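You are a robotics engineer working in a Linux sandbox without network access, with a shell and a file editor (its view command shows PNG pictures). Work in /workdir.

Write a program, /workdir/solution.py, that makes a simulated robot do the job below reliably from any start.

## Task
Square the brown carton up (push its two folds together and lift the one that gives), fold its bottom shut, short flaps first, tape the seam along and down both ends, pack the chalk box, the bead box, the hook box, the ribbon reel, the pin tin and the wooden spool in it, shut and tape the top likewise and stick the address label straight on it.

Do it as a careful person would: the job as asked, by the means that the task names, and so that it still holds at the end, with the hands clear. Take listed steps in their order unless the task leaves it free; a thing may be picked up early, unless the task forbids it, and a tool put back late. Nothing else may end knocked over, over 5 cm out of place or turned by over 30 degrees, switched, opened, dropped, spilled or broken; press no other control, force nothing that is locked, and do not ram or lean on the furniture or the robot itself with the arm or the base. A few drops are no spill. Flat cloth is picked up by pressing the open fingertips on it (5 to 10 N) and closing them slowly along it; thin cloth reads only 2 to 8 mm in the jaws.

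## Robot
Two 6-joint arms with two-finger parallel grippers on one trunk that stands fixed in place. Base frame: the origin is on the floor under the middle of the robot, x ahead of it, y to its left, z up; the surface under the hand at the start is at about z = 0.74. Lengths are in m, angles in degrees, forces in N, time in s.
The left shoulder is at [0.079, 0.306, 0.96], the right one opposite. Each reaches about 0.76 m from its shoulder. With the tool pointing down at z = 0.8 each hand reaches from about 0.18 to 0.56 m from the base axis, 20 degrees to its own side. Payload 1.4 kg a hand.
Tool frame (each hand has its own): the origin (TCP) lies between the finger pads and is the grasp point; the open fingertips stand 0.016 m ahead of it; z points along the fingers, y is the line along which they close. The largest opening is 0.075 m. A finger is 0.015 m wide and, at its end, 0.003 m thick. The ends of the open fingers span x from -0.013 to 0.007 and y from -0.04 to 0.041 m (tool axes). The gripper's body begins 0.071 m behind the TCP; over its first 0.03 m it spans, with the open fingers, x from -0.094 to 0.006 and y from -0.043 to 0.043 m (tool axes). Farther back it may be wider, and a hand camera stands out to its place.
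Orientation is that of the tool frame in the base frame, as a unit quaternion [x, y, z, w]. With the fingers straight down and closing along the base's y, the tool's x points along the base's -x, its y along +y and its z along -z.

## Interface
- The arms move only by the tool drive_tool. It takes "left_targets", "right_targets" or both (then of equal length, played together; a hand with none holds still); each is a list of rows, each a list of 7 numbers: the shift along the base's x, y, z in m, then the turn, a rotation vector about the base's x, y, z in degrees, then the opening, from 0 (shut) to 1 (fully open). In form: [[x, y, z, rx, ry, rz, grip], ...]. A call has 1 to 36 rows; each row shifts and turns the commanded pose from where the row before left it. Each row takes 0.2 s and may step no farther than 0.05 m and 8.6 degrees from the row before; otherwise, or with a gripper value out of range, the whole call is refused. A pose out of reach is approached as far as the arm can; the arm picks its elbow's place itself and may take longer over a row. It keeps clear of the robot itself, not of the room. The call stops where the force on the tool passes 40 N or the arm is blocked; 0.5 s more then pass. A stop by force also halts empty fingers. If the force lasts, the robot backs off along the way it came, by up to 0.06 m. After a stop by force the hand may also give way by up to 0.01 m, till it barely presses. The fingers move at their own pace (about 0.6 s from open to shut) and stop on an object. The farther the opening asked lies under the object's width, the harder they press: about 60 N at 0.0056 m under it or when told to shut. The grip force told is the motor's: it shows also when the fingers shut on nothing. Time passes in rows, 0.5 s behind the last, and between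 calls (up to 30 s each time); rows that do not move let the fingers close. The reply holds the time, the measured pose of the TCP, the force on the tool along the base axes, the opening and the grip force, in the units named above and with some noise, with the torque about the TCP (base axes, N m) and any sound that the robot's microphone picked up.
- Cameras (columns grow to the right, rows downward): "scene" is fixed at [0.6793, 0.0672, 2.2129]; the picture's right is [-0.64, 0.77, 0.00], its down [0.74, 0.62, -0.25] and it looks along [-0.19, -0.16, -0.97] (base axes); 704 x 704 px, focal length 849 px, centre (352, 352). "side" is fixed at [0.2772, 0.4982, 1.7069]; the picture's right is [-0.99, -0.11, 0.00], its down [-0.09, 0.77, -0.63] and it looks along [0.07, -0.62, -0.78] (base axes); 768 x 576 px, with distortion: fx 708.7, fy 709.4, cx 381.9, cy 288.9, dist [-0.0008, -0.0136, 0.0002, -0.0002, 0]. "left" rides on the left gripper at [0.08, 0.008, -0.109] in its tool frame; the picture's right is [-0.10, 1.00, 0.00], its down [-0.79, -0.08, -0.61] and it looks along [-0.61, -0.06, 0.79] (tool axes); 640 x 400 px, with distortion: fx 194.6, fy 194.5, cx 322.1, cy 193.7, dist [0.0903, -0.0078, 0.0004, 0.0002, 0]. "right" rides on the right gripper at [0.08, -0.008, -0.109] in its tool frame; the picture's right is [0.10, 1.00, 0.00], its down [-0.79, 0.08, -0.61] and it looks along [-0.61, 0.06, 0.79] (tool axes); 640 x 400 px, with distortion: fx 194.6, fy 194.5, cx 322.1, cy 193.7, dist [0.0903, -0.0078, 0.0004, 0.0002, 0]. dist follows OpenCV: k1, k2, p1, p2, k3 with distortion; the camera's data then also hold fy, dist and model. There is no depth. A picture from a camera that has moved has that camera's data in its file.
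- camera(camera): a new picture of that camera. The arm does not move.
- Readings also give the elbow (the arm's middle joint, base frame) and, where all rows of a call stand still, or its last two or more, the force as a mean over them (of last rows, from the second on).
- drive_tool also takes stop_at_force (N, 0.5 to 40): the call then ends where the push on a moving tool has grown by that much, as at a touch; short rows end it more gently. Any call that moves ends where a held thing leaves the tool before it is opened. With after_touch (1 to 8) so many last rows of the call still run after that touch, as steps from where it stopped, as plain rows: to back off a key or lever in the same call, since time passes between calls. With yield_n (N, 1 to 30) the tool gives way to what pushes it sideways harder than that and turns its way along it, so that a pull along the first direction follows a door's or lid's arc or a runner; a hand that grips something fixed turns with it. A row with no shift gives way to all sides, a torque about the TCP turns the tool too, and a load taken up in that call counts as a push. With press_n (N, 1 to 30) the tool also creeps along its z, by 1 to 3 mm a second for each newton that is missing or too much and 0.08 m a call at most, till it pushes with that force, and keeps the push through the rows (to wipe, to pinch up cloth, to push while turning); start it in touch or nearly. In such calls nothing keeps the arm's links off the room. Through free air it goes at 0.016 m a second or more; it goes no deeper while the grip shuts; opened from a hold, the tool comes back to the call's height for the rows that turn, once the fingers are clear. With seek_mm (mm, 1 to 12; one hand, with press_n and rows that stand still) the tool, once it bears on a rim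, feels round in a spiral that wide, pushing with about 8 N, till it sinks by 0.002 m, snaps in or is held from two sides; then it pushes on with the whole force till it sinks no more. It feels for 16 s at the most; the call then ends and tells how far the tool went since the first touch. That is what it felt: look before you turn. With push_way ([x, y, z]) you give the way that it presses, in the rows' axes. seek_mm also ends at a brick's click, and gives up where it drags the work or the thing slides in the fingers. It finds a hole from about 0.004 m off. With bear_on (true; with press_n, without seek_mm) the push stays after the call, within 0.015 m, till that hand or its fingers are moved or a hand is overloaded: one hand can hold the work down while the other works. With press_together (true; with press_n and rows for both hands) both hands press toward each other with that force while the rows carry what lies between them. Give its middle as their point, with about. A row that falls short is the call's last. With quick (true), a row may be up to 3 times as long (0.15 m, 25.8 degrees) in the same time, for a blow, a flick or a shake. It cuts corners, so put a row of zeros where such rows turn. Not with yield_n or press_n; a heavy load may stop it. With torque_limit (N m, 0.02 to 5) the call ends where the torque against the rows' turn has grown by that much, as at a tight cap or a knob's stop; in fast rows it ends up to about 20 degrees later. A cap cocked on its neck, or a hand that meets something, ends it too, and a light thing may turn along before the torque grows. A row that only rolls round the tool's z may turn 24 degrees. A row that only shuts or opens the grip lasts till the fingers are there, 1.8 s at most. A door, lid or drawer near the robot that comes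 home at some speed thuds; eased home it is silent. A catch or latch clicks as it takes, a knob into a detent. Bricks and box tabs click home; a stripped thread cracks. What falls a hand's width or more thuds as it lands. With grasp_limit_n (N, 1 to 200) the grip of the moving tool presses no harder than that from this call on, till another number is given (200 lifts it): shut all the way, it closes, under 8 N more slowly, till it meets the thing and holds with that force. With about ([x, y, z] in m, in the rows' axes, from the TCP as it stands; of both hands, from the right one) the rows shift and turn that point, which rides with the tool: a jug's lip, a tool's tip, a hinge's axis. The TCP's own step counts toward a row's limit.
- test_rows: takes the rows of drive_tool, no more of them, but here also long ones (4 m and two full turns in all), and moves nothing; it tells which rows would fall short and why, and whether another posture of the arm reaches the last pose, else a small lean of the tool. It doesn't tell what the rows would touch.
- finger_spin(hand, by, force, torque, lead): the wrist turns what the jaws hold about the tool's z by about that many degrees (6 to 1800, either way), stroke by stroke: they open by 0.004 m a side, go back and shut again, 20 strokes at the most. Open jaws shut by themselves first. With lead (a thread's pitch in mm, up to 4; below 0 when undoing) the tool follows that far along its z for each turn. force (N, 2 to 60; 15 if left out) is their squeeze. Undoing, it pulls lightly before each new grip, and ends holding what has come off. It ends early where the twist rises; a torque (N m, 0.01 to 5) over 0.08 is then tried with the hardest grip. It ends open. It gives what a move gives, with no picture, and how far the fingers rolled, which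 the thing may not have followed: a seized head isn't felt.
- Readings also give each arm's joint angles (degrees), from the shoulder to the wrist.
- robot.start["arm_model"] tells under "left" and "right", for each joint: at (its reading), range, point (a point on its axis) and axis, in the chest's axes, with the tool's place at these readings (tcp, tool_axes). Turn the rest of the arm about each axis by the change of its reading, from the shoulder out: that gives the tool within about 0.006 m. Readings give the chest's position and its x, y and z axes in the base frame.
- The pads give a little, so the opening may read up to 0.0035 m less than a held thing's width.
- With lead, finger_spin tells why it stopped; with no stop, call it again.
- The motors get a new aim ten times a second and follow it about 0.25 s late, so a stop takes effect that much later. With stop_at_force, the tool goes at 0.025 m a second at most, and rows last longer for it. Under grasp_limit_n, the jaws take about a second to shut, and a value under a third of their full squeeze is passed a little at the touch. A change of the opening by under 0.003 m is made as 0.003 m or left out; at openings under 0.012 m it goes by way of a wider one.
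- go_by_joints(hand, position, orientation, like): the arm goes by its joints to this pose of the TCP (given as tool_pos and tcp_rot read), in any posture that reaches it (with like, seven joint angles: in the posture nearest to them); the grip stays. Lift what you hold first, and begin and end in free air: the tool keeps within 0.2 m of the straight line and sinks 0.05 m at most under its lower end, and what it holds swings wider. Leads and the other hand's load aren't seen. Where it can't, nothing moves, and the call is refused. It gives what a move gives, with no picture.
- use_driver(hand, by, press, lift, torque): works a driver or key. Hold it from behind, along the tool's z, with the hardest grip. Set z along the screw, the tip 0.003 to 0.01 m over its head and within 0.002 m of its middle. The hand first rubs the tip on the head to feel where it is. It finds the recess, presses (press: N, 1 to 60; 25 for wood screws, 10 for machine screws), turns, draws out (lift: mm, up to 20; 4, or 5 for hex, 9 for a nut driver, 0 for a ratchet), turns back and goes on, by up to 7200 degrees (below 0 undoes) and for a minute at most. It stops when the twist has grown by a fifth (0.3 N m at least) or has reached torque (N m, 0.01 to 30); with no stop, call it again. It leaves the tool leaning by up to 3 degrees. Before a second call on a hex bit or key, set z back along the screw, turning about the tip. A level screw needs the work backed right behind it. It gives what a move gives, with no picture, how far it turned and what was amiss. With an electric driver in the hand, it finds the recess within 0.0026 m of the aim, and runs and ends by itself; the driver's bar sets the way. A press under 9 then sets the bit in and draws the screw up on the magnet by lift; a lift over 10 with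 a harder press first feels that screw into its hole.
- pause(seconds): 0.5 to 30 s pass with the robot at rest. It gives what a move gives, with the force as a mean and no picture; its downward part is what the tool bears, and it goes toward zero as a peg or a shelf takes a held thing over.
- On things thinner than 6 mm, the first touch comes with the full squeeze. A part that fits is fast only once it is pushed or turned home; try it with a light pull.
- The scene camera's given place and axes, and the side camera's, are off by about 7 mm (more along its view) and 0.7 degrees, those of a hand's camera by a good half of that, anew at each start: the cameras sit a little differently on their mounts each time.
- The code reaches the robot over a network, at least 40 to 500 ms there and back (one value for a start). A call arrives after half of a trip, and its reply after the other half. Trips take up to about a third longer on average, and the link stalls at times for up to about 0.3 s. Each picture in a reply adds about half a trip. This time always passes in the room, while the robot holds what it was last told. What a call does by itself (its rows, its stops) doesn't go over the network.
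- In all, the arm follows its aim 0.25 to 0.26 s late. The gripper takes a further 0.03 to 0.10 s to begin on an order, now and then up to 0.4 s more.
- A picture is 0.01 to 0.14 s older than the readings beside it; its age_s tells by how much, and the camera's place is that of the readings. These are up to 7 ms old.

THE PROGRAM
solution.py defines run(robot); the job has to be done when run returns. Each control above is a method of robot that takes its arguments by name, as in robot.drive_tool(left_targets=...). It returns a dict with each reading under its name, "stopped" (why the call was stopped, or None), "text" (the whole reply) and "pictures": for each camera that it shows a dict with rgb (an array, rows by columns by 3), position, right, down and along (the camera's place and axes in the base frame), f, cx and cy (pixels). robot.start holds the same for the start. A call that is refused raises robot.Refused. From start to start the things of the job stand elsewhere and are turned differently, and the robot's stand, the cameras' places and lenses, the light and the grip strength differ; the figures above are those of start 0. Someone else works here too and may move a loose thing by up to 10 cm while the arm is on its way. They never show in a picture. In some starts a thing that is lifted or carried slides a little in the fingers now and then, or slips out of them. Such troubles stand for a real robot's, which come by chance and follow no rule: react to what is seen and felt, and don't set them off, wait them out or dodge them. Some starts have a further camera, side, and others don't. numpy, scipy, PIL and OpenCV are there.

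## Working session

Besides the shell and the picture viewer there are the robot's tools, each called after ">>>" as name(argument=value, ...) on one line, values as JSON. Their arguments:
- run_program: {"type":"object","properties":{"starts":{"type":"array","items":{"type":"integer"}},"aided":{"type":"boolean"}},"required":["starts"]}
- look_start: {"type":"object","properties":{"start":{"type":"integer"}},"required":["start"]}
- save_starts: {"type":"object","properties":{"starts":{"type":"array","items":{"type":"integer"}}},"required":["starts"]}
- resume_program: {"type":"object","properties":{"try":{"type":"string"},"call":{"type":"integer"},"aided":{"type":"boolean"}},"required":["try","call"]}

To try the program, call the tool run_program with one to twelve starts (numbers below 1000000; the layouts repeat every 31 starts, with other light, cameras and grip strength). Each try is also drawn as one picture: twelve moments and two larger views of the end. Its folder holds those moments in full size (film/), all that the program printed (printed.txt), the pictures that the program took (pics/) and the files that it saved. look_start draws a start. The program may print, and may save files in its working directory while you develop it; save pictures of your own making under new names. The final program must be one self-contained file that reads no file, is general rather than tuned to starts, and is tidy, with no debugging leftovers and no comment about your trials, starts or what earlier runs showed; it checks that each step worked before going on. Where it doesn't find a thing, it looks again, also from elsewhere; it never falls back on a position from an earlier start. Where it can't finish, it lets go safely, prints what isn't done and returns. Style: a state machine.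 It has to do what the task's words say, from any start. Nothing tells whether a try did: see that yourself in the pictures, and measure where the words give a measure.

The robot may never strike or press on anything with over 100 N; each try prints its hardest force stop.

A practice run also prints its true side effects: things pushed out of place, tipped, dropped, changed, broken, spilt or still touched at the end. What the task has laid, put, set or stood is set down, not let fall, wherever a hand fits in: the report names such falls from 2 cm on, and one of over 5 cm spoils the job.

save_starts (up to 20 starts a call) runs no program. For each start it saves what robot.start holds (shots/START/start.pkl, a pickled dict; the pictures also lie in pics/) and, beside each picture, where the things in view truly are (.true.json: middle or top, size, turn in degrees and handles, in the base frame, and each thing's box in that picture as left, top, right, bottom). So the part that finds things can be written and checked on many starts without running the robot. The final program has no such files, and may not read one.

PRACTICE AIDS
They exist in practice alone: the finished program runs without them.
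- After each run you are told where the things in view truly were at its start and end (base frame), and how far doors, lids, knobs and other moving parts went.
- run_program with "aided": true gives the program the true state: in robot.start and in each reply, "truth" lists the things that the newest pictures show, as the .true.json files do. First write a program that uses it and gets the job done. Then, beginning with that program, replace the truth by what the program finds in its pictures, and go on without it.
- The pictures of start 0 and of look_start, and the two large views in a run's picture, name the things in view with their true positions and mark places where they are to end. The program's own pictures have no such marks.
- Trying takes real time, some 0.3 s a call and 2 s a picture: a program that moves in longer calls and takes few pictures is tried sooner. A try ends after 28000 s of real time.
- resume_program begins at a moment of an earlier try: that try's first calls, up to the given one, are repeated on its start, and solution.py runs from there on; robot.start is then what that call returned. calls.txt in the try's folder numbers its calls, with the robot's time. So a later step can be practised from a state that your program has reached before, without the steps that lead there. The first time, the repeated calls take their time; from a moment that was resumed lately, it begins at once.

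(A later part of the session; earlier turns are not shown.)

```bash
cd /workdir && cat src/motion.py src/job1.py
```

```text
from plan import *


# ---------------------------------------------------------------- moving the arms

PARK = {'left': vec(25, -12, 95, 70, 0, 0), 'right': vec(5, -25, 85, 70, 0, 0)}
NO_LOAD = np.zeros((0, 4))


def between(A, B, step=0.03, turn_step=7.0):
    """Poses on the straight way from A to B, without A."""
    d, a = gap(A, B)
    n = max(1, math.ceil(max(d / step, a / turn_step) - 1e-6))
    return [blend(A, B, (i + 1) / n) for i in range(n)]


def by_joints(hand, qa, qb, step=0.036, turn_step=7.5):
    """Poses on the way from one set of joint angles to another, without the first."""
    n = max(1, int(np.abs(qb - qa).max() / turn_step))
    while True:
        poses = [fk(hand, qa + (qb - qa) * i / n) for i in range(n + 1)]
        steps = np.array([gap(a, b) for a, b in zip(poses, poses[1:])]).max(axis=0)
        over = max(steps[0] / step, steps[1] / turn_step)
        if over <= 1:
            return poses[1:]
        n = max(n + 1, int(n * over))


def joint_distance(a, b):
    return np.linalg.norm((a - b) * (1, 1, 0.8, 0.5, 0.4, 0.25))


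class Route:
    """Finds joint angles on a way between two sets of them. Away from its ends, the room on it is at least the berth."""

    def __init__(self, start, goal, room, berth, rng):
        self.start, self.goal, self.room, self.berth, self.rng = start, goal, room, berth, rng
        self.ends = [(q, min(room(q), berth) - 0.004) for q in (start, goal)]

    def clear(self, *way):
        for a, b in zip(way, way[1:]):
            n = int(joint_distance(a, b) / 2.0) + 1
            for i in sorted(range(1, n + 1), key=lambda k: -(k & -k)):
                q = a + (b - a) * i / n
                if self.room(q) < min([self.berth] + [least + 0.001 * joint_distance(q, end) for end, least in self.ends]):
                    return False
        return True

    def near(self, q, spread):
        q = q + spread * self.rng.normal(size=6) * vec(12, 10, 14, 16, 18, 25)
        return np.clip(q, Q_LOW + vec(8, 8, 27, 8, 8, 8), Q_HIGH - 8)

    def find(self, vias):
        for way in [[self.start, self.goal]] + [[self.start, via, self.goal] for via in vias]:
            if self.clear(*way):
                return way
        trees = [[[self.start]], [[self.goal]]]
        for k in range(1000):
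            tree, opposite = trees[k % 2], trees[1 - k % 2]
            branch = tree[self.rng.integers(len(tree)) if k > 60 else 0]
            q = self.near(branch[-1] + vec(0, -9, -3, 0, 0, 0), self.rng.uniform(0.3, 1.6))
            if self.clear(branch[-1], q):
                tree.append(branch + [q])
                for rest in sorted(opposite, key=lambda way: joint_distance(q, way[-1]))[:2]:
                    if self.clear(q, rest[-1]):
                        return self.tightened((tree[-1] + rest[::-1])[::-1 if k % 2 else 1])
        return None

    def tightened(self, way):
        """The way with its corners left out or drawn in as far as it stays clear."""
        for k in range(600):
            if len(way) == 2:
                break
            i = 1 + k % (len(way) - 2)
            a, corner, b = way[i - 1:i + 2]
            q = self.near(corner + self.rng.random(6) ** 3 * (a + self.rng.random() * (b - a) - corner), 0.2)
            if k % 100 < 10 and self.clear(a, b):
                del way[i]
            elif sum(joint_distance(end, corner) - joint_distance(end, q) for end in (a, b)) > 1 and self.clear(a, q, b):
                way[i] = q
        return way


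class Arms:
    """Drives the two arms. Poses are true ones unless they are called read; cmd is what a hand was last told."""

    def __init__(self, robot):
        self.robot = robot
        self.last = robot.pause(seconds=0.5)
        self.sent = {h: self.read(h) for h in HANDS}
        self.opening = {h: min(OPEN, self.width(h)) for h in HANDS}
        self.load = dict.fromkeys(HANDS, NO_LOAD)
        self.weight = dict.fromkeys(HANDS, (0.0, TIP))
        self.sounds = []
        self.rng = np.random.default_rng(1)
        self.true_up({h: Truing(h) for h in HANDS})

    def true_up(self, truing):
        self.truing = truing
        BASES.update({h: truing[h].base @ READ_BASES[h] for h in HANDS})
        OFFSETS.update({h: truing[h].offsets for h in HANDS})
        self.cmd = {h: truing[h].true(self.sent[h]) for h in HANDS}

    def read(self, hand):
        return frame(self.last[hand + '_tool_pos'], Rot.from_quat(self.last[hand + '_tcp_rot']).as_matrix())

    def bearing(self, hand, T):
        weight, point = self.weight[hand]
        return [(weight * UP, apply(T, point))]

    def pose(self, hand, pushes=()):
        T = self.truing[hand].true(self.read(hand))
        return loaded(hand, T, [*pushes, *self.bearing(hand, T)], -GIVE_UNREAD)

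    def aim(self, hand, T):
        return self.truing[hand].read(loaded(hand, T, self.bearing(hand, T)))

    def tip(self, hand, pushes=()):
        return apply(self.pose(hand, pushes), TIP)

    def width(self, hand):
        return self.last[hand + '_grip_width']

    def force(self, hand):
        return np.array(self.last[hand + '_force'], float)

    def joints(self, hand):
        return reach(hand, self.pose(hand))

    def shape(self, hand):
        return np.vstack([hand_balls(max(self.opening[hand], self.width(hand))), self.load[hand]])

    def balls(self, hand):
        return arm_balls(hand, self.joints(hand), self.shape(hand))

    def play(self, paths, openings=None, **options):
        """Runs through the poses of one or both hands. Returns why it stopped early, or None."""
        self.opening.update(openings or {})
        aims = [{h: self.sent[h] for h in paths}]
        for i in range(max(len(p) for p in paths.values())):
            was, goal = aims[-1], {h: self.aim(h, p[min(i, len(p) - 1)]) for h, p in paths.items()}
            n = int(np.max([vec(*gap(was[h], goal[h])) / (0.049, 8.5) for h in paths])) + 1
            aims += [{h: blend(was[h], goal[h], (k + 1) / n) for h in paths} for k in range(n)]
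        for i in range(0, len(aims) - 1, 36):
            part = aims[i:i + 37]
            rows = {h + '_targets': [[*map(float, (b[h] - a[h])[:3, 3]), *map(float, rotvec(b[h][:3, :3] @ a[h][:3, :3].T)),
                                      float(np.clip(self.opening[h] / OPEN, 0, 1))] for a, b in zip(part, part[1:])]
                    for h in paths}
            self.last = self.robot.drive_tool(**rows, **options)
            lines = self.last['text'].split('\n')
            self.sounds += [s.strip() for line in lines if line.startswith('heard:') for s in line[6:].split(',')]
            stop = self.last['stopped'] or next((line for line in lines if 'out of reach' in line), None)
            if stop:
                self.sent.update({h: self.read(h) for h in paths})
                self.cmd.update({h: self.pose(h) for h in paths})
                return stop
            self.sent.update(part[-1])
        self.cmd.update({h: p[-1] for h, p in paths.items()})
        return None

    def run(self, paths, openings=None, **options):
        stop = self.play(paths, openings, **options)
        if stop:
            raise Trouble(stop)

    def line(self, hand, *poses, step=0.02, opening=None, **options):
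        path = [self.cmd[hand]]
        for T in poses:
            path += between(path[-1], T, step)
        self.run({hand: path[1:]}, None if opening is None else {hand: opening}, **options)

    def both(self, *pairs, step=0.02):
        """Moves the two hands together through pairs of poses."""
        paths = {h: [self.cmd[h]] for h in HANDS}
        for pair in pairs:
            n = max(len(between(paths[h][-1], pair[h], step)) for h in HANDS)
            for h in HANDS:
                paths[h] += [blend(paths[h][-1], pair[h], (i + 1) / n) for i in range(n)]
        self.run({h: p[1:] for h, p in paths.items()})

    def shift(self, hand, d, **options):
        self.line(hand, shifted(self.cmd[hand], d), **options)

    def grip(self, hand, opening, **options):
        self.run({hand: [self.cmd[hand]]}, {hand: opening}, **options)

    def settle(self, hand, T, within=0.0015):
        """Makes up for the friction of the joints till the fingertips are where T has them."""
        for _ in range(2):
            miss = apply(T, TIP) - self.tip(hand)
            if np.abs(miss).max() > within:
                self.shift(hand, 0.7 * miss, step=0.004)

    def lag(self, hand):
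        """How far the fingertips stand above where they were told to go."""
        return (self.tip(hand) - apply(self.cmd[hand], TIP))[2]

    def feel(self, hand, step, trail):
        """Lowers a hand step by step till it lags more than it does in free air. Returns the height of what it touches."""
        for _ in range(16):
            self.shift(hand, step)
            beyond = self.lag(hand) - trail
            TRACE('feel', hand, self.tip(hand)[2], beyond, self.force(hand))
            if beyond > 0.0032:
                return self.tip(hand)[2] + 0.2 * beyond
        raise Trouble('the %s hand found nothing to touch' % hand)

    def travel(self, hand, T, blocks, opening=None, step=0.036, via=None):
        """Takes a hand to T through free air, by way of another pose if that helps."""
        if opening is not None:
            self.opening[hand] = opening
        shape, beside, vias = self.shape(hand), self.balls(other(hand)), [] if via is None else [ik(hand, via)]

        def room(q):
            balls = arm_balls(hand, q, shape)
            return min(room_gap(balls, blocks), self_gap(hand, balls), arms_gap(balls, beside) - 0.015, wrist_radius(q) - 0.07)

        routes = (Route(self.joints(hand), reach(hand, T), room, berth, self.rng) for berth in (0.035, 0.015))
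        way = next(filter(None, (route.find([q for q in vias if spare(hand, q) > 0]) for route in routes)), None)
        if not way:
            raise Trouble('no clear way for the %s arm' % hand)
        self.run({hand: [P for a, b in zip(way, way[1:]) for P in by_joints(hand, a, b, step, 7.5 * step / 0.036)]})

    def park(self, hand, blocks):
        if np.abs(self.joints(hand) - PARK[hand]).max() > 6:
            self.travel(hand, fk(hand, PARK[hand]), blocks)

    def withdraw(self, hand, blocks):
        """Takes a hand out of tight quarters, by short straight moves that gain the most room."""
        shape, beside = self.shape(hand), self.balls(other(hand))

        def crowding(T):
            q = ik(hand, T)
            if spare(hand, q) < -2:
                return math.inf
            balls = arm_balls(hand, q, shape)
            gaps = np.minimum(distances(balls[:, :3], blocks), balls[:, 2] - TABLE) - balls[:, 3]
            return (np.maximum(0.02 - np.append(gaps, [self_gap(hand, balls) - 0.01, arms_gap(balls, beside) - 0.02] * 3), 0) ** 2).sum()

        for _ in range(7):
            T = self.pose(hand)
            if crowding(T) < 1e-4:
                break
            ways = [UP, -T[:3, 2]] + [heading(az, dip) for az in range(0, 360, 45) for dip in (0, -45)]
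            way = min(ways, key=lambda d: sum(crowding(shifted(T, s * d)) for s in (0.01, 0.02, 0.03, 0.04)) * (1 - 0.15 * d[2]))
            self.play({hand: between(T, shifted(T, 0.03 * way), 0.01)})
from eyes import *


# ---------------------------------------------------------------- keeping track of things

SURE = {'flat carton': 0.35, 'rod block': 0.45, 'sheet': 0.55, 'label': 0.72, 'tape gun': 0.8}


def loose(place=0.008, yaw=3.0, skew=0.0, short=0.0, long=0.0, tilt=0.0):
    """How far the carton's pose and shape may be from what is thought."""
    return vec(place, place, 0.002 * tilt, tilt, tilt, yaw, skew, short, short, long, long) + 1e-6


class Bench:
    """What the robot knows of the bench and the carton, and how it finds that out."""

    def __init__(self, robot):
        self.arms = Arms(robot)
        self.eyes = Eyes(robot, self.arms)
        self.room = Room()
        self.carton = self.hold = self.gun_place = self.held = self.label = None
        self.slippery, self.bumps, self.fallen, self.packed = [], [], set(), {}

    def around(self, *without):
        """All that a travelling arm has to keep clear of."""
        return self.room.blocks(*without) + (self.carton.blocks() if self.carton else [])

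    def park(self, hands=HANDS):
        for hand in sorted(hands, key=lambda h: -self.arms.pose(h)[2, 3]):
            self.arms.park(hand, self.around())

    def go(self, hand, T, opening=None, blocks=None, **options):
        """Takes a hand to T; the other one, if it is idle and in the way, makes room."""
        goal = arm_balls(hand, reach(hand, T), self.arms.shape(hand))
        if arms_gap(goal, self.arms.balls(other(hand))) < 0.1:
            self.park([other(hand)])
        self.arms.travel(hand, T, self.around() if blocks is None else blocks, opening, **options)

    def go_both(self, poses, opening):
        goals = {h: arm_balls(h, reach(h, poses[h]), hand_balls(opening)) for h in HANDS}
        for hand in sorted(HANDS, key=lambda h: -min(arms_gap(goals[h], self.arms.balls(other(h))), 0.1)):
            self.arms.travel(hand, poses[hand], self.around(), opening)

    def region(self, name):
        """Where a thing is looked for: middle, reach, yaw, its swing, and the places that others take up."""
        room = self.room
        if name == 'flat carton':
            return vec(0.47, -0.22, TABLE), (0.28, 0.35), -88, 48
        if room.bench is None:
            ahead = {'rod block': (0.06, 0.5, 0), 'tape gun': (-0.07, -0.34, 0)}[name]
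            return self.carton.middle + ahead, 0.2, 5, 25
        yaw = azimuth(room.bench[:3, 0])
        if name == 'tape gun' and name in room.seen:
            return room.seen[name].place, 0.25 if name in self.fallen else 0.15, room.seen[name].yaw, 180 if name in self.fallen else 60
        if name in Room.LANDMARKS:
            T = room.bench @ Room.LANDMARKS[name]
            return T[:3, 3], 0.13, azimuth(T[:3, 0]), 25
        if name == 'sheet':
            return apply(room.bench, (0.43, 0.48, 0)), 0.13, yaw, 25
        if name == 'label':
            return apply(room.bench, (0.37, 0.82, 0)), 0.2, yaw - 90, 55
        others = [b for n in room.seen if n not in (name, 'rod block') for b in room.shapes(n)]
        taken = [standing(apply(room.bench, (*p, 0)), yaw, (1, 1, 0.2)) for p in ((-0.5, 0.8), (-0.5, 0), (0.4, 1.45))]
        taken += [Block(b.T, b.half + 0.012) for b in others]
        taken += [Block(shifted(b.T, lift * UP), b.half + 0.008) for b in self.carton.blocks() for lift in (0.015, 0.035)]
        if name in self.fallen:
            return apply(room.bench, (0.3, 0.5, 0)), (0.38, 0.55), 0, 180, vacancy(taken, others + [self.carton.solid()] + self.carton.blocks())
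        return apply(room.bench, (0.23, 0.74, 0)), 0.29, 0, 180, vacancy(taken)

    def views_of(self, target, reach):
        """One view after another of a patch of the table: the scene camera's, then the hands' from several sides."""
        yield self.eyes.look('scene')
        hands = sorted(HANDS, key=lambda h: np.linalg.norm(target - arm_base(h)))
        for i, (x, y) in enumerate(((0, 0), (-0.5, 0), (0.5, 0), (0, -0.5), (0, 0.5))):
            hand = hands[i == 3]
            if self.eyes.watch(hand, target + np.max(reach) * vec(x, y, 0), 0.15, self.around(), 25 * i, distances=(0.3, 0.36, 0.43)):
                yield self.eyes.look(hand)
                yield self.eyes.look('scene')

    def sight(self, view, name, *region, **options):
        """The best match of a thing in a view; one that has fallen may lie in any way."""
        kinds = [kind for kind in FALLEN if kind.startswith(name) and name in self.fallen] or [name]
        seen = max((search(view, kind, *region, **options) for kind in kinds), key=lambda s: s.score)
        yaw, period = self.room.seen.get(name, seen).yaw, min(STENCILS[seen.kind].period, 180 if name in ITEMS else 360)
        return Sighting(seen.kind, seen.place, yaw + wrap(seen.yaw - yaw, period or 1e-6), seen.score)

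    def find(self, name, views=()):
        """Looks for a thing on the table, first in the given views and then in new ones."""
        region = self.region(name)
        patch = (self.room.seen[name].place, 0.3) if name in self.room.seen else region[:2]
        for view in itertools.chain(views, self.views_of(*patch)):
            sighting = self.sight(view, name, *region)
            if sighting.score > SURE.get(name, 0.6):
                return sighting
        self.fallen.add(name)
        raise Trouble('the %s was not found' % name)

    def note(self, name, views=()):
        self.room.seen[name] = self.find(name, views)

    def approach(self, hand, name, hover, opening):
        """Takes a hand over a thing and checks that it has not been moved, from there or else from elsewhere."""
        was = self.room.seen[name]
        self.go(hand, hover(was), opening)
        seen = self.sight(self.eyes.look(hand), name, was.place, 0.03, was.yaw, 180 if name in ITEMS else 30)
        unclear = seen.score < 0.8 * SURE.get(name, 0.6)
        if unclear:
            self.park()
            seen = self.find(name)
        self.room.seen[name] = seen
        if math.dist(seen.place[:2], was.place[:2]) > 0.016 or abs(seen.yaw - was.yaw) > 12 or not alike(seen.kind, was.kind):
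            raise Trouble('the %s is not where it was seen' % name)
        if unclear:
            self.go(hand, hover(seen), opening)
        return seen

    def review(self):
        """Checks with the scene camera that the loose things in its sight are still in their places."""
        view = self.eyes.look('scene')
        for name in [n for n in ('tape gun', 'label', *ITEMS) if n in self.room.seen]:
            was, eye = self.room.seen[name], view.T[:3, 3]
            P = np.array([apply(was.T, (*p, 0)) + d for p, _, _ in STENCILS[name].parts for d in 0.025 * SHELL[SHELL[:, 2] == 0][::3]])
            far = np.linalg.norm(P - eye, axis=1, keepdims=True)
            if view.shows(P).all() and first_hits(eye, (P - eye) / far, self.carton.blocks())[0].min() > 8:
                sure = SURE.get(name, 0.6)
                if search(view, was.kind, was.place, 0.004, was.yaw, 0).score < 0.75 * sure:
                    seen = self.sight(view, name, *self.region(name))
                    TRACE('review', name, seen.score, seen.place - was.place)
                    self.room.seen[name] = seen if seen.score > sure else was

    def true_up(self, scene):
        """Views the flat carton from many poses to learn how the arms and cameras truly lie. Returns the views."""
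        arms, C, sightings, views = self.arms, self.carton, [], []
        blocks = [Block(b.T, b.half + 0.025) for b in self.around()] + [standing((0.6, 0), 0, (0.85, 2, 0.1))]
        for hand in HANDS:
            poses = [T for T in vantages(hand, C.middle, (0.29, 0.38)) if spare(hand, ik(hand, T)) > 10
                     and comfort({hand: T}, 0, blocks) > 10 and T[2, 3] > TABLE + 0.14]
            joints = np.array([ik(hand, T) for T in poses]) * vec(2, 2, 2, 1, 1, 0.7)
            picked = [0]
            while len(picked) < 5:
                picked.append(int(np.linalg.norm(joints[:, None] - joints[picked], axis=2).min(axis=1).argmax()))
            for i in sorted(picked[1:], key=lambda k: joints[k, 5]) + [0]:
                arms.travel(hand, poses[i], blocks, 0)
                view = self.eyes.look(hand)
                fit = Fit(C, loose(0, 0), [view])
                views.append(view)
                if fit.found > 80 and fit.support > 0.5:
                    sightings.append((hand, view.reads[hand], fit.moves[0] @ view.tool @ arms.truing[hand].mount,
                                      fit.P[-6:, -6:] * np.outer(view.spread, view.spread)))
            arms.park(hand, blocks)
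        again = Fit(C, loose(0.006, 1.5), [self.eyes.look('scene')])
        if again.support < 0.5 or np.linalg.norm(again.shape.middle - C.middle) > 0.004:
            raise Trouble('the carton moved while it was measured')
        truing, slide, misses = calibrate(sightings, C.middle)
        if min(sum(s[0] == h and m < 60 for s, m in zip(sightings, misses)) for h in HANDS) < 3:
            raise Trouble('the views of the carton do not agree')
        arms.true_up(truing)
        self.carton, self.eyes.doubt = C.but(slide @ C.T), 1.0
        scene.pivot, scene.spread = scene.T[:3, 3], vec(0.007, 0.007, 0.012, 0.7, 0.7, 0.7)
        self.eyes.scene_move = Fit(self.carton, loose(0, 0), [scene]).moves[0] @ self.eyes.scene_move
        return [self.eyes.place(view) for view in [scene] + views]

    def locate(self, spread, watchers=HANDS, cameras=(), guesses=()):
        """Fits the carton to the pictures of the scene camera, of some hands that go to look and of other cameras."""
        watchers = [h for h in watchers if self.eyes.watch(h, self.carton.middle, 0.16, self.around())]
        views, guesses = [self.eyes.look(camera) for camera in ('scene', *watchers, *cameras)], guesses or [self.carton]
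        fits = [Fit(C, spread, views) for C in guesses]
        if max(fit.support for fit in fits) < 0.6:
            fits += [Fit(roughly(views[0], C), np.maximum(2 * spread, loose(0.015, 6)), views) for C in guesses]
        fit = max(fits, key=lambda f: f.support * f.found ** 0.15)
        if fit.support < 0.4:
            raise Trouble('the carton does not look as it should')
        self.carton = fit.shape
        return self.carton
```

```bash
cd /workdir && cat src/job3.py src/job4.py src/room.py
```

```text
from job2 import *


# ---------------------------------------------------------------- working with the tape gun

ROLL_FORCE, CLEAR = 6.5, END + ROLLER_RADIUS


class Taper(Folder):
    """The moves with the tape gun."""

    def lift_gun(self, hold):
        arms = self.arms
        seen = self.approach('right', 'tape gun', lambda seen: over_gun(lying_gun(seen.place, seen.yaw), hold), 0.055)
        T = lying_gun(seen.place, seen.yaw) @ hold
        arms.line('right', backed(T, 0.05), T, step=0.012)
        arms.grip('right', 0, grasp_limit_n=200)
        if not 0.014 < arms.width('right') < 0.026:
            raise Trouble('the fingers missed the handle of the tape gun')
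        PEEK(self, 'right')
        self.gun_place = self.room.seen.pop('tape gun')
        self.hold, arms.load['right'] = hold, gun_load(hold)
        arms.weight['right'] = GUN_WEIGHT, apply(inv(hold), GUN_MIDDLE)
        arms.shift('right', 0.05 * UP, step=0.008)
        PEEK(self, 'right')

    def lay_gun(self, G):
        arms, T = self.arms, G @ self.hold
        self.go('right', shifted(T, 0.05 * UP), step=0.025)
        arms.line('right', shifted(T, 0.002 * UP), step=0.007)
        PEEK(self, 'right')
        arms.weight['right'], arms.load['right'], self.hold = (0.0, TIP), NO_LOAD, None
        self.room.seen['tape gun'] = Sighting('tape gun', G[:3, 3] + 0.028 * UP, azimuth(G[:3, 0]))
        arms.line('right', T)
        self.let_go('right', 0.05, 0.08)

    def move_gun(self, goal):
        seen = self.room.seen['tape gun']
        self.lift_gun(required(plan_plain_hold([lying_gun(seen.place, seen.yaw), goal], self.around('tape gun')), 'take the tape gun'))
        self.lay_gun(goal)

    def roll(self, *spots, step=0.006):
        """Takes the roller through spots: along the seam, above the top, the gun's slope, and its push along and down."""
        C, path = self.carton, []
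        for along, up, slope, push, down in spots:
            G = working_gun(C, along, up, slope)
            pushes = [(push * C.e - down * UP, apply(G, ROLLER))]
            path.append(loaded('right', G @ self.hold, pushes))
        heard = len(self.arms.sounds)  # dev
        self.arms.line('right', *path, step=step)
        G = self.arms.pose('right', pushes) @ inv(self.hold)  # dev
        TRACE('roll', vec(*spots[-1]), (apply(G, ROLLER) - C.top) @ C.T[:3, :3], round(math.degrees(math.atan2(-G[2, 0], G[:3, 0] @ C.e))), self.arms.sounds[heard:])

    def strips(self):
        """For each strip of tape since this was last asked, how often it was heard coming off the roll."""
        heard, self.arms.sounds = ''.join(self.arms.sounds), []
        return [part.count('rip') for part in heard.split('snap')]

    def hold_down(self, T, point, force):
        """Lowers the left hand to T and presses down there with a point of it."""
        self.arms.line('left', T, loaded('left', T, [(-force * UP, apply(T, point))]), step=0.007)
        TRACE('hold', apply(self.arms.pose('left', [(-force * UP, apply(T, point))]), point) - apply(T, point), self.arms.force('left'))

    def tape_seam(self):
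        arms, C, blocks = self.arms, self.carton, self.room.blocks()
        paddle = required(plan_paddle(C, blocks), 'hold the flaps down')
        self.go('right', working_gun(C, 0.155, -0.055, 88) @ self.hold, step=0.025)
        arms.travel('left', shifted(paddle_pose(C, paddle), 0.085 * UP), self.around(), 0)
        C = self.unmoved(loose(0.004, 1.5, 1, 3, 4))
        self.hold_down(paddle_pose(C, paddle), PALM_SIDE, 22)
        self.carton = C.but(L=90, R=90, N=88, F=88)
        C = self.locate(loose(0.006, 2, 1, 0, 4), (), ['left'])
        if min(C.flaps.values()) < 80:
            raise Trouble('the long flaps do not go down')
        self.strips()
        self.roll((CLEAR, -0.046, 88, 0, 0), (CLEAR, -0.046, 88, -ROLL_FORCE, 0))
        for up in (-0.036, -0.024, -0.008):
            self.roll((CLEAR, up, 88, -ROLL_FORCE, -1))
        first = self.strips()
        self.roll((CLEAR, -0.004, 88, -1, -1), (CLEAR, 0.012, 88, 0, -1), (0.112, 0.02, 88, 0, 0), (0.098, 0.016, 88, 0, 0))
        for along, push in ((0.096, 0), (0.05, -1)):
            self.roll((along, 0.014, 88, push, ROLL_FORCE))
        begun = self.strips()
        PEEK(self, 'left')
        steady = steady_pose(C, required(plan_steady(C, blocks), 'hold the carton'))
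        arms.line('left', paddle_pose(C, paddle), shifted(paddle_pose(C, paddle), 0.04 * UP), step=0.01)
        if first[-1] < 2 or len(begun) > 1 or not begun[0]:
            raise Trouble('the tape has not taken hold')
        arms.travel('left', shifted(steady, 0.035 * UP), self.around())
        self.hold_down(shifted(steady, 0.004 * UP), TIP, 16)
        for along, slope in ((0, 78), (-0.04, 60), (-0.075, 52), (-0.104, 46)):
            self.roll((along, 0.014, slope, -1, ROLL_FORCE))
        top = self.strips()
        PEEK(self)
        self.roll((-0.106, 0.014, 45, -1, 0), (-CLEAR - 0.004, 0.012, 40, -1, 0), (-CLEAR - 0.004, -0.012, 38, 0, 1))
        for up in (-0.012, -0.022, -0.032, -0.042):
            self.roll((-CLEAR, up, 38, ROLL_FORCE, 1))
        last = self.strips()
        PEEK(self, 'left')
        self.roll((-CLEAR, -0.042, 38, 1, 1), (-CLEAR, -0.054, 42, 1, 1))
        for slope in range(46, 75, 4):
            if len(last) == 1 and 'snap' not in arms.sounds:
                self.roll((-CLEAR, -0.054, slope, 2, 1))
        self.roll((-0.15, -0.05, 60, 0, 0), (-0.16, 0.05, 65, 0, 0), step=0.012)
        self.roll((-0.02, 0.08, 70, 0, 0), step=0.02)
        arms.line('left', steady, shifted(steady, 0.045 * UP), step=0.01)
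        TRACE('rips', first, begun, top, last)
        if len(top) > 1 or top[0] < 4 or last[0] < 2:
            raise Trouble('the tape does not run along the whole seam and down both ends')
from job3 import *


# ---------------------------------------------------------------- handling the items

ITEM_FORCE, OVER_RIM = 15, 0.2


class Packer(Taper):
    """The moves that take an item, put it elsewhere on the table or set it into the carton."""

    def lift_item(self, name, take):
        arms, kind, (hand, yaw, _) = self.arms, self.room.seen[name].kind, take
        opening = min(OPEN, gape(kind, yaw))
        TRACE('lift', kind, take)
        T = taking(self.approach(hand, name, lambda seen: over_item(taking(seen, take)), opening), take)
        arms.line(hand, blend(over_item(T), T, 0.45), step=0.012)
        arms.settle(hand, arms.cmd[hand])
        arms.shift(hand, 0.55 * (T - over_item(T))[:3, 3], step=0.008)
        arms.grip(hand, 0, grasp_limit_n=ITEM_FORCE)
        TRACE('width', arms.width(hand), (arms.pose(hand) - T)[:3, 3])
        if not girth(kind, yaw) - 0.006 < arms.width(hand) < opening - 0.004:
            arms.grip(hand, opening)
            arms.line(hand, over_item(T), step=0.012)
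            raise Trouble('the fingers missed the ' + name)
        del self.room.seen[name]
        self.held, arms.load[hand] = (name, kind, take), np.array([[0, 0, 0.004, STENCILS[name].radius]])
        arms.line(hand, shifted(T, 0.015 * UP), over_item(T), step=0.012)

    def still_held(self):
        _, kind, (hand, yaw, _) = self.held
        return self.arms.width(hand) > girth(kind, yaw) - 0.009

    def release(self, hand, by):
        if not self.still_held():
            raise Trouble('the %s has left the fingers' % self.held[0])
        self.held, self.arms.load[hand] = None, NO_LOAD
        self.arms.play({hand: [self.arms.cmd[hand]]}, {hand: min(OPEN, self.arms.width(hand) + by)})

    def put_item(self, spot, T):
        (name, _, (hand, *_)), arms = self.held, self.arms
        self.go(hand, shifted(T, 0.05 * UP), step=0.028)
        arms.line(hand, shifted(T, 0.015 * UP), step=0.012)
        arms.play({hand: between(arms.cmd[hand], T, 0.004)}, stop_at_force=8)
        self.release(hand, 0.018)
        self.room.seen[name] = Sighting(spot.kind, vec(*spot.place[:2], TABLE + SIZES[spot.kind][2]), spot.yaw)
        arms.line(hand, over_item(T), step=0.015)

    def put_back(self):
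        """Puts a held item on any free spot."""
        self.put_item(*required(plan_put(*self.held[1:], None, self.room, self.around()), 'put an item down'))

    def set_inside(self, way_in):
        (name, _, (hand, *_)), arms, slot = self.held, self.arms, way_in[0]
        above = shifted(in_slot(self.carton, name, *way_in), (OVER_RIM - slot[2]) * UP)
        self.go(hand, above, step=0.028, via=shifted(arms.cmd[hand], (above - arms.cmd[hand])[2, 3] * UP))
        T = in_slot(self.unmoved(loose(0.005, 2)), name, *way_in)
        arms.line(hand, *[shifted(T, (up - slot[2]) * UP) for up in (OVER_RIM, 0.12)], step=0.012)
        arms.settle(hand, arms.cmd[hand])
        down = shifted(arms.cmd[hand], (slot[2] - 0.121) * UP)
        for aside in (0, 0.006, -0.006, 0):
            goal = shifted(down, aside * (column(slot) or -1) * self.carton.e)
            arms.line(hand, shifted(goal, (arms.cmd[hand][2, 3] + 0.006 - goal[2, 3]) * UP), step=0.005)
            arms.play({hand: between(arms.cmd[hand], goal, 0.005)}, stop_at_force=8)
            TRACE('inside', way_in, (arms.pose(hand) - T)[:3, 3] @ self.carton.T[:3, :3], arms.force(hand))
            PEEK(self, hand)
            short = arms.pose(hand)[2, 3] - T[2, 3]
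            if short + 0.0003 * abs(way_in[-1]) < 0.0178 or not self.still_held():
                break
        else:
            if short > 0.019 and short + slot[2] + ITEMS[name][2] > headroom(abs(slot[0]) + STENCILS[name].radius):
                if short < 0.06:
                    self.bumps.append(standing(slot, 0, (0.02, 0.02, short + slot[2])))
                arms.shift(hand, (above - arms.cmd[hand])[2, 3] * UP, step=0.012)
                raise Trouble('the hand does not get into the carton')
        self.release(hand, 0.012)
        self.packed[name] = slot_blocks(name, slot + max(short - 0.005, 0) * UP)
        arms.shift(hand, (above - arms.cmd[hand])[2, 3] * UP, step=0.012)

    def seek(self, name):
        """Looks for an item that has left the fingers: on the table and, if it left them near it, in the carton."""
        C, place, sightings = self.carton, self.room.seen[name].place, []
        away = distances(vec(*place[:2], C.middle[2])[None], [C.solid()])[0] if C.sealed and C.w[2] > 0.5 else 1.0
        taken = [Block(shifted(b.T, 0.05 * b.T[:3, 2]), b.half + (0.1, 0.1, 0.055)) for b in C.blocks()[1::3]]
        taken += [standing(C.middle + rz(C.yaw) @ blocks[0].T[:3, 3], 0, (0.03, 0.03, 0.1)) for blocks in self.packed.values()]
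        self.park()
        for view in itertools.chain(self.views_into_carton() if away < 0.07 else (), self.views_of(place, 0.3)):
            seen = self.sight(view, name, *self.region(name))
            sightings.append((seen.score, False, seen))
            if away < 0.07:
                seen = self.sight(view, name, C.middle, 0.12, 0, 180, vacancy(taken, C.blocks()), floor=FLOOR)
                sightings.append((seen.score + 0.1 * (away < -0.02), True, seen))
            score, inside, seen = max(sightings, key=lambda s: s[0])
            TRACE('seek', away, [(round(s[0], 2), s[2].kind[len(name):]) for s in sightings[-2:]])
            if score > 0.75:
                break
        if score < 0.53:
            raise Trouble('the %s was not found' % name)
        self.room.seen[name] = seen
        if inside:
            self.packed[name] = item_blocks(seen.kind, (seen.place - C.middle) @ C.T[:3, :3], seen.yaw - C.yaw)
            del self.room.seen[name]

    def views_into_carton(self):
        C = self.carton
        yield self.eyes.look('scene')
        for along in (0.03, -0.03):
            poses = [looking(vec(*C.middle[:2], FLOOR) + along * C.e, C.yaw + az, 85, 0.36, roll) for az, roll in variants((90, 60, 120), (0, 45, -45, 90, -90))]
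            margin, T = best(poses, lambda T: [comfort({'right': T}, OPEN, self.around())])
            if margin > 2:
                self.go('right', T, OPEN)
                yield self.eyes.look('right')
        self.park()
from find import *


# ---------------------------------------------------------------- the room

def item_blocks(kind, place, yaw, raised=0.0):
    size = vec(*SIZES[kind]) + raised * UP
    if STENCILS[kind].period:
        return [standing(place, yaw, size)]
    return [standing(place, a, size * (1, 0.414, 1)) for a in (0, 45, 90, 135)]


class Room:
    """What has been seen on the bench, and the blocks that the arms have to keep clear of.

    The bench's frame has its origin at the table's front edge, where the side wall meets it."""

    LANDMARKS = {'tape gun': frame((0.122, 0.133, 0), rz(8)), 'rod block': frame((0.257, 0.983, 0))}

    def __init__(self):
        self.seen = {}
        self.bench = None

    def anchor(self):
        """Places the bench by the landmarks that were seen."""
        names = [n for n in self.LANDMARKS if n in self.seen]
        seen, known = [self.seen[n].T for n in names], [self.LANDMARKS[n] for n in names]
        yaw = azimuth(seen[-1][:3, 0]) - azimuth(known[-1][:3, 0])
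        spans = [(poses[-1] - poses[0])[:2, 3] for poses in (seen, known)]
        agree = len(names) == 2 and abs(np.linalg.norm(spans[0]) - np.linalg.norm(spans[1])) < 0.025
        if agree and abs(azimuth(spans[0]) - azimuth(spans[1]) - yaw) < 6:
            yaw = azimuth(spans[0]) - azimuth(spans[1])
        self.bench = frame(seen[-1][:3, 3] - rz(yaw) @ known[-1][:3, 3], rz(yaw))
        self.bench[2, 3] = TABLE

    def shapes(self, name):
        T = frame((*self.seen[name].place[:2], TABLE), rz(self.seen[name].yaw))
        if name == 'sheet':
            return [Block(T @ frame(R=ry(-58)) @ frame((0.146, 0, -0.03)), (0.15, 0.21, 0.033))]
        if name in ITEMS:
            return item_blocks(self.seen[name].kind, T[:3, 3], self.seen[name].yaw)
        parts = {'tape gun': [((0.01, 0), (0.13, 0.022, 0.056)), ((0.128, 0.026), (0.1, 0.1, 0.058)),
                              ((0.21, -0.015), (0.075, 0.07, 0.058))],
                 'label': [((0, 0.027), (0.12, 0.118, 0.075)), ((0, -0.03), (0.076, 0.054, 0.075))]}
        parts['feeder'] = parts['label']
        return [standing(apply(T, (*p, 0)), self.seen[name].yaw, size) for p, size in parts[name]]

    def blocks(self, *without):
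        if self.bench is None:
            return [standing(p, 0, size) for p, size in (((0.6, 0), (0.85, 2, 0.1)), ((0.5, -0.81), (2, 0.5, 2)),
                                                         ((0.9, 0), (0.5, 2, 0.27)), ((0.8, 0.6), (0.55, 0.95, 0.24)))]
        fixtures = [((0.0, -0.25), (3.0, 0.5, 2.0)), ((0.94, 0.5), (0.5, 3.0, 2.0)),
                    ((0.257, 0.983), (0.24, 0.052, 0.03)), ((0.24, 0.983), (0.18, 0.012, 0.105)),
                    ((0.347, 0.983), (0.045, 0.035, 0.23)), ((0.067, 1.27), (0.03, 0.6, 0.035)),
                    ((0.25, 1.4), (0.22, 0.7, 0.12)), ((0.58, 1.3), (0.25, 0.54, 0.27))]
        blocks = [standing(apply(self.bench, (*p, 0)), azimuth(self.bench[:3, 0]), size) for p, size in fixtures]
        return blocks + [b for name in self.seen if name not in (*without, 'rod block') for b in self.shapes(name)]

    def inland(self, P):
        """How far behind the table's front edge the points lie at the least."""
        return apply(inv(self.bench), P)[..., 0].min()
```

```bash
cd /workdir && cat src/job.py; cat tools/dr.sh tools/sol.sh; (tools/dr.sh 4 > v/dr4.out 2>&1 &)
```

```text
from job5 import *


# ---------------------------------------------------------------- the state machine

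TRIES = 7


class Job(Labeller):
    """Each state does one step, checks it and returns the next state. After trouble it is entered anew."""

    def __init__(self, robot):
        super().__init__(robot)
        self.troubles = (Trouble, robot.Refused)
        self.gun_home = self.way_in = None
        self.guesses, self.seams = [], 0
        self.labelled = False

    def survey(self):
        self.carton, self.room = None, Room()
        self.park()
        scene = self.eyes.look('scene')
        flat = self.find('flat carton', [scene])
        scene.spread = vec(0, 0, 0.015, 0, 0, 0) + 1e-6
        fit = Fit(lying_flat(flat.place, flat.yaw), loose(0.012, 3), [scene])
        self.carton, self.eyes.scene_move = fit.shape, fit.moves[0] @ self.eyes.scene_move
        self.eyes.place(scene)
        for name in ('rod block', 'sheet'):
            self.note(name, [scene])
            self.room.anchor()
        views = self.true_up(scene)
        for name in ('rod block', 'tape gun', 'sheet', 'label', *ITEMS):
            self.note(name, views[:1])
            self.room.anchor()
        self.gun_home = self.room.seen['tape gun']
        return self.clear_bench

    def clear_bench(self):
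        """Puts aside the items that lie where the carton will be worked on, or behind that place."""
        C = upright(*PACKING_SPOTS[0], True)
        for name in ITEMS:
            seen, blocks = self.room.seen[name], self.around(name)
            if distances(seen.place[None], [WORK_ZONE])[0] < 0:
                margin, take = plan_take(seen, blocks)
                blocks += C.blocks() + [WORK_ZONE]
                further, put = plan_put(seen.kind, take, plan_packing(C, name, {}, blocks)[1], self.room, blocks)
                if min(margin, further) > 0:
                    self.lift_item(name, take)
                    self.put_item(*put)
        return self.make_room

    def make_room(self):
        self.park()
        self.review()
        C, blocks = self.locate(loose(0.01, 3, 3), ()), self.room.blocks()
        margin = min(squaring_margins(C, self.room, blocks))
        if margin < 6:
            better, goal = squaring_place(C, self.room, blocks)
            TRACE('slide', margin, better, goal.middle - C.middle, goal.yaw - C.yaw)
            gun = self.room.seen['tape gun']
            if min(better, plan_slide(C, goal, blocks)[0]) < 6 and gun_gap(lying_gun(gun.place, gun.yaw), C.blocks()) < 50:
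                further, aside = gun_aside(gun, C, self.room, self.around('tape gun'))
                if further > 8:
                    self.move_gun(aside)
                    return self.make_room
            if better > margin + 3:
                self.slide_flat(goal)
                self.locate(loose(0.01, 4))
        return self.square

    def square(self):
        self.guesses = [self.carton.but(skew=a) for a in (2, 25, 50, 78)]
        self.open_up()
        if self.locate(loose(0.006, 2, 8, 3, 3)).skew < 55:
            raise Trouble('the carton has folded up again')
        return self.stand

    def spot(self, spots, margins, what, sealed=False):
        goal = required(best_place(spots, sealed or self.carton.sealed, margins, self.room, self.room.blocks()), what)
        TRACE('goal', goal.middle, goal.yaw)
        return goal

    def stand(self):
        """Brings the carton, open end up and squared, to a place where it can be worked on."""
        C = self.carton
        self.review()
        spots, margins = (PACKING_SPOTS, packing_margins) if C.sealed else (FOLDING_SPOTS, short_flap_margins)
        lying, askew = C.w[2] < 0.5, not C.sealed and abs(C.skew - 90) > 5.5 and min(C.flaps[k] for k in 'LR') < 14
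        if not (lying or askew or min(margins(C, self.room.blocks())) < 1):
            return self.fetch if C.sealed else self.fold_short

        def all_margins(goal, blocks):
            yield plan_raising(C, before_shearing(goal), blocks)[0] + 5
            yield from margins(goal, blocks)

        if self.packed:
            self.bend('F', -1, self.spot(spots, margins, 'shift the carton'))
        else:
            self.guesses = [C, self.spot(spots, all_margins, 'stand the carton up')]
            self.raise_up(self.guesses[1])
        self.locate(loose(0.008, 3, 4, 3, 4))
        return self.stand

    def fold_short(self):
        for k in 'NF':
            if self.carton.flaps[k] > 3.5 and min(self.carton.flaps[s] for s in 'LR') < 12:
                self.bend(k, -10)
                self.locate(loose(0.008, 3, 3, 2, 5))
        for k in 'RL':
            if self.carton.flaps[k] < 14:
                self.bend(k, BEND[k])
                if self.locate(loose(0.008, 3, 3, 8, 2)).flaps[k] < 14:
                    raise Trouble('a short flap has not bent')
        if min(self.carton.flaps[k] for k in 'LR') < 58:
            self.press_short_flaps()
            self.locate(loose(0.008, 3, 3, 8, 2))
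        return self.crease_short

    def crease_short(self):
        for k in 'RLRLRL':
            if self.carton.flaps[k] < 86:
                self.squeeze(k)
                if min(self.carton.flaps[s] for s in 'LR') >= 86:
                    self.locate(loose(0.008, 3, 2, 6, 2))
        if min(self.carton.flaps[k] for k in 'LR') < 85:
            raise Trouble('the short flaps do not stay down')
        return self.fold_long

    def fold_long(self):
        self.review()
        goal = self.spot(SEALING_SPOTS, sealing_margins, 'tape the seam')
        for k in 'NF':
            if self.carton.flaps[k] < 28:
                self.bend(k, BEND[k], goal)
                if self.locate(loose(0.01, 4, 1.5, 3, 8)).flaps[k] < 28:
                    raise Trouble('a long flap has not bent')
        return self.take_gun

    def take_gun(self):
        """Takes the gun for work, after placing the carton and the gun for that if need be."""
        seen = self.room.seen['tape gun']
        if min(taping_margins(self.carton, self.room.blocks('tape gun'))) < 1:
            self.carry(self.spot(SEALING_SPOTS, taping_margins, 'tape the seam'))
            self.locate(loose(0.008, 3, 1, 2, 4))
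        elif min(gun_margins(lying_gun(seen.place, seen.yaw), WORK_HOLD, self.around('tape gun'))) < 1:
            self.move_gun(required(gun_rest(self.gun_home, self.room, self.around('tape gun')), 'turn the tape gun round'))
        else:
            self.lift_gun(WORK_HOLD)
            return self.tape
        return self.take_gun

    def tape(self):
        self.guesses = [self.carton, self.carton.but(**SHUT)]
        self.tape_seam()
        return self.check_tape

    def check_tape(self):
        self.guesses = [self.carton.but(**SHUT), self.carton.but(N=43, F=43)]
        self.rest_gun()
        if min(self.locate(loose(0.008, 3, 1, 0, 6), HANDS, (), self.guesses).flaps.values()) < 80:
            return self.take_gun
        self.seams += 1
        near_home = gap(self.room.seen['tape gun'].T, self.gun_home.T)[0] < 0.2
        return self.turn_round if near_home and self.seams < 2 else self.return_gun

    def rest_gun(self):
        if self.hold is not None:
            margin, rest = gun_rest(self.gun_home, self.room, self.around())
            self.lay_gun(rest if margin > 1 else lying_gun(self.gun_place.place, self.gun_place.yaw))

    def turn_round(self):
        self.review()
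        end = self.spot(PACKING_SPOTS, packing_margins, 'pack the carton', True)
        self.carry(self.spot(SWINGING_SPOTS, lambda C, blocks: swinging_margins(C, blocks, self.carton, end), 'turn the carton over'))
        self.locate(loose(0.008, 3, 1))
        return self.lay_on_side

    def lay_on_side(self):
        self.guesses = [self.carton, turned_over(self.carton)]
        self.swing_over()
        if not self.locate(loose(0.015, 4, 1.5, 1, 2), HANDS, (), self.guesses).sealed:
            raise Trouble('the carton has not swung over')
        return self.stand

    def fetch(self):
        """Takes the next item as it has to go into the carton, or first puts it where it can be taken so."""
        waiting = [name for name in ITEMS if name not in self.packed]
        if not waiting:
            self.locate(loose(0.008, 3, 1, 2, 2))
            return self.fold_short
        relays = []
        for name in waiting:
            seen, blocks = self.room.seen[name], self.around(name)
            flat = alike(seen.kind, name)
            if flat:
                self.way_in, wanted = plan_packing(self.carton, name, self.packed | {'bumps': self.bumps}, blocks)
            else:
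                wanted = functools.partial(plan_tipping, blocks=blocks)
            margin, take = wanted(seen)
            if margin > 4:
                if flat:
                    self.lift_item(name, take)
                    return self.stow
                further, put = plan_put(name, tipped_flat(name, take), None, self.room, blocks)
            else:
                margin, take = plan_take(seen, blocks)
                further, put = plan_put(seen.kind, take, wanted, self.room, blocks)
            relays.append((min(margin + 3, further), (name, take, put)))
            if relays[-1][0] > 2.5:
                break
        name, take, put = required(max(relays, key=lambda r: r[0]), 'take an item')
        self.lift_item(name, take)
        self.put_item(*put)
        return self.fetch

    def stow(self):
        if self.held:
            self.set_inside(self.way_in)
        return self.fetch

    def return_gun(self):
        home = self.gun_home
        self.move_gun(lying_gun(home.place, home.yaw))
        self.park()
        self.note('tape gun')
        d, a = gap(self.room.seen['tape gun'].T, home.T)
        if d > 0.02 or a > 10:
            raise Trouble('the tape gun is not back in its place')
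        return self.turn_round if self.seams < 2 else self.stick_label

    def stick_label(self):
        if not self.labelled:
            if self.label is None:
                self.peel()
            self.lay_label()
        return self.smooth_label

    def smooth_label(self):
        self.locate(loose(0.006, 2))
        askew = self.dab_label()
        self.park()
        print('Done.' if abs(askew) < 5 else 'Not done: the label is %.0f degrees askew.' % abs(askew))

    def free_hands(self):
        """Lets go of the carton, notes what has left the fingers, takes both hands into the open and empties them."""
        arms = self.arms
        if self.labelled:
            self.label, arms.load['left'], arms.opening['left'] = None, NO_LOAD, max(arms.opening['left'], 0.012)
        for hand in HANDS:
            pinching = not len(arms.load[hand]) and arms.width(hand) > arms.opening[hand] + 0.0008
            arms.play({hand: [arms.pose(hand)] * 4}, {hand: min(OPEN, arms.width(hand) + 0.025)} if pinching else None)
        if self.hold is not None and arms.width('right') < 0.012:
            self.lose('tape gun', 'right')
        if self.held and not self.still_held():
            self.lose(self.held[0], self.held[2][0])
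        for hand in HANDS:
            arms.withdraw(hand, self.around())
        if self.held:
            self.put_back()
        self.rest_gun()
        self.park([h for h in HANDS if not len(arms.load[h])])

    def lose(self, name, hand):
        """Notes that a thing has left a hand. Till it is seen again, it is taken to lie under it."""
        self.hold = self.held = None
        self.arms.weight[hand], self.arms.load[hand] = (0.0, TIP), NO_LOAD
        self.room.seen[name] = Sighting(name, vec(*self.arms.tip(hand)[:2], TABLE + STENCILS[name].height), self.gun_home.yaw, 0.0)
        self.fallen.add(name)

    def regroup(self, state):
        """Finds out how things stand after trouble, and returns the state to go on with."""
        self.free_hands()
        if state == self.survey:
            return state
        guesses = [C for C in dict.fromkeys((self.carton, *self.guesses)) if max(abs(C.w[2]), abs(C.f[2])) > 0.9999]
        C = self.locate(loose(0.012, 4, 1.5 if self.seams else 8, 8, 8), [h for h in HANDS if not len(self.arms.load[h])], (), guesses)
        for name in [name for name, seen in self.room.seen.items() if not seen.score]:
            (self.seek if name in ITEMS else self.note)(name)
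        self.review()
        if C.w[2] < 0.5 and state != self.clear_bench:
            return self.stand if C.skew > 55 else self.make_room
        if state in (self.fold_short, self.crease_short, self.fetch) and max(C.flaps[k] for k in 'NF') < 10:
            return self.stand
        return self.take_gun if state == self.tape else state

    def give_up(self):
        for step in (self.free_hands, self.park):
            try:
                step()
            except self.troubles as trouble:
                print('While letting go:', trouble)
        steps = [('shutting and taping the bottom', self.seams > 0), *[('packing the ' + name, name in self.packed) for name in ITEMS],
                 ('shutting and taping the top', self.seams > 1), ('sticking the label on', self.labelled), ('tidying up', False)]
        print('Not done:', ', '.join(step for step, done in steps if not done) + '.')

    def run(self, state):
        """Goes from state to state. Gives up where one is entered too often without the job getting on."""
        entries, upset = collections.Counter(), False
        while state:
            stage = (state.__name__, self.seams, len(self.packed))
            entries[stage] += 1
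            if entries[stage] > TRIES * (1 + (state == self.fetch)):
                return self.give_up()
            try:
                if upset:
                    state, upset = self.regroup(state), False
                CHECKPOINT(self, state)
                self.guesses = [self.carton]
                state = state()
            except self.troubles as trouble:
                print('Trouble in %s: %s' % (state.__name__, trouble))
                BLAME()
                upset = True


def run(robot):
    job = Job(robot)
    job.run(job.survey)
#!/bin/bash
# dr.sh seed layouts... : dry runs, prints only those with remarks
export OMP_NUM_THREADS=1 OPENBLAS_NUM_THREADS=1; s=$1; shift; L=(${@:-$(seq 0 30)}); A=(); B=()
for i in ${!L[@]}; do if ((i%2)); then A+=(${L[i]}); else B+=(${L[i]}); fi; done
python3 /workdir/v/dry.py $s ${A[@]} > /tmp/d0.txt 2>&1 & python3 /workdir/v/dry.py $s ${B[@]} > /tmp/d1.txt 2>&1; wait
cat /tmp/d0.txt /tmp/d1.txt | grep -v "lifts[0-9]*  | Done" | sed 's/there is no room to/NR/g; s/required:[0-9]*<req:[0-9]*<//g; s/Trouble in //g' | cut -c1-330
#!/bin/bash
# sol.sh [resume] [state] [stop state]
q(){ if [ -z "$1" -o "$1" = - ]; then echo None; else echo "'$1'"; fi; }
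cat > /workdir/solution.py <<X
import sys; sys.path.insert(0,'/workdir/src')
def run(robot):
    import harness; harness.main(robot,$(q $1),$(q $2),lambda job,name: name==$(q $3))
X
```

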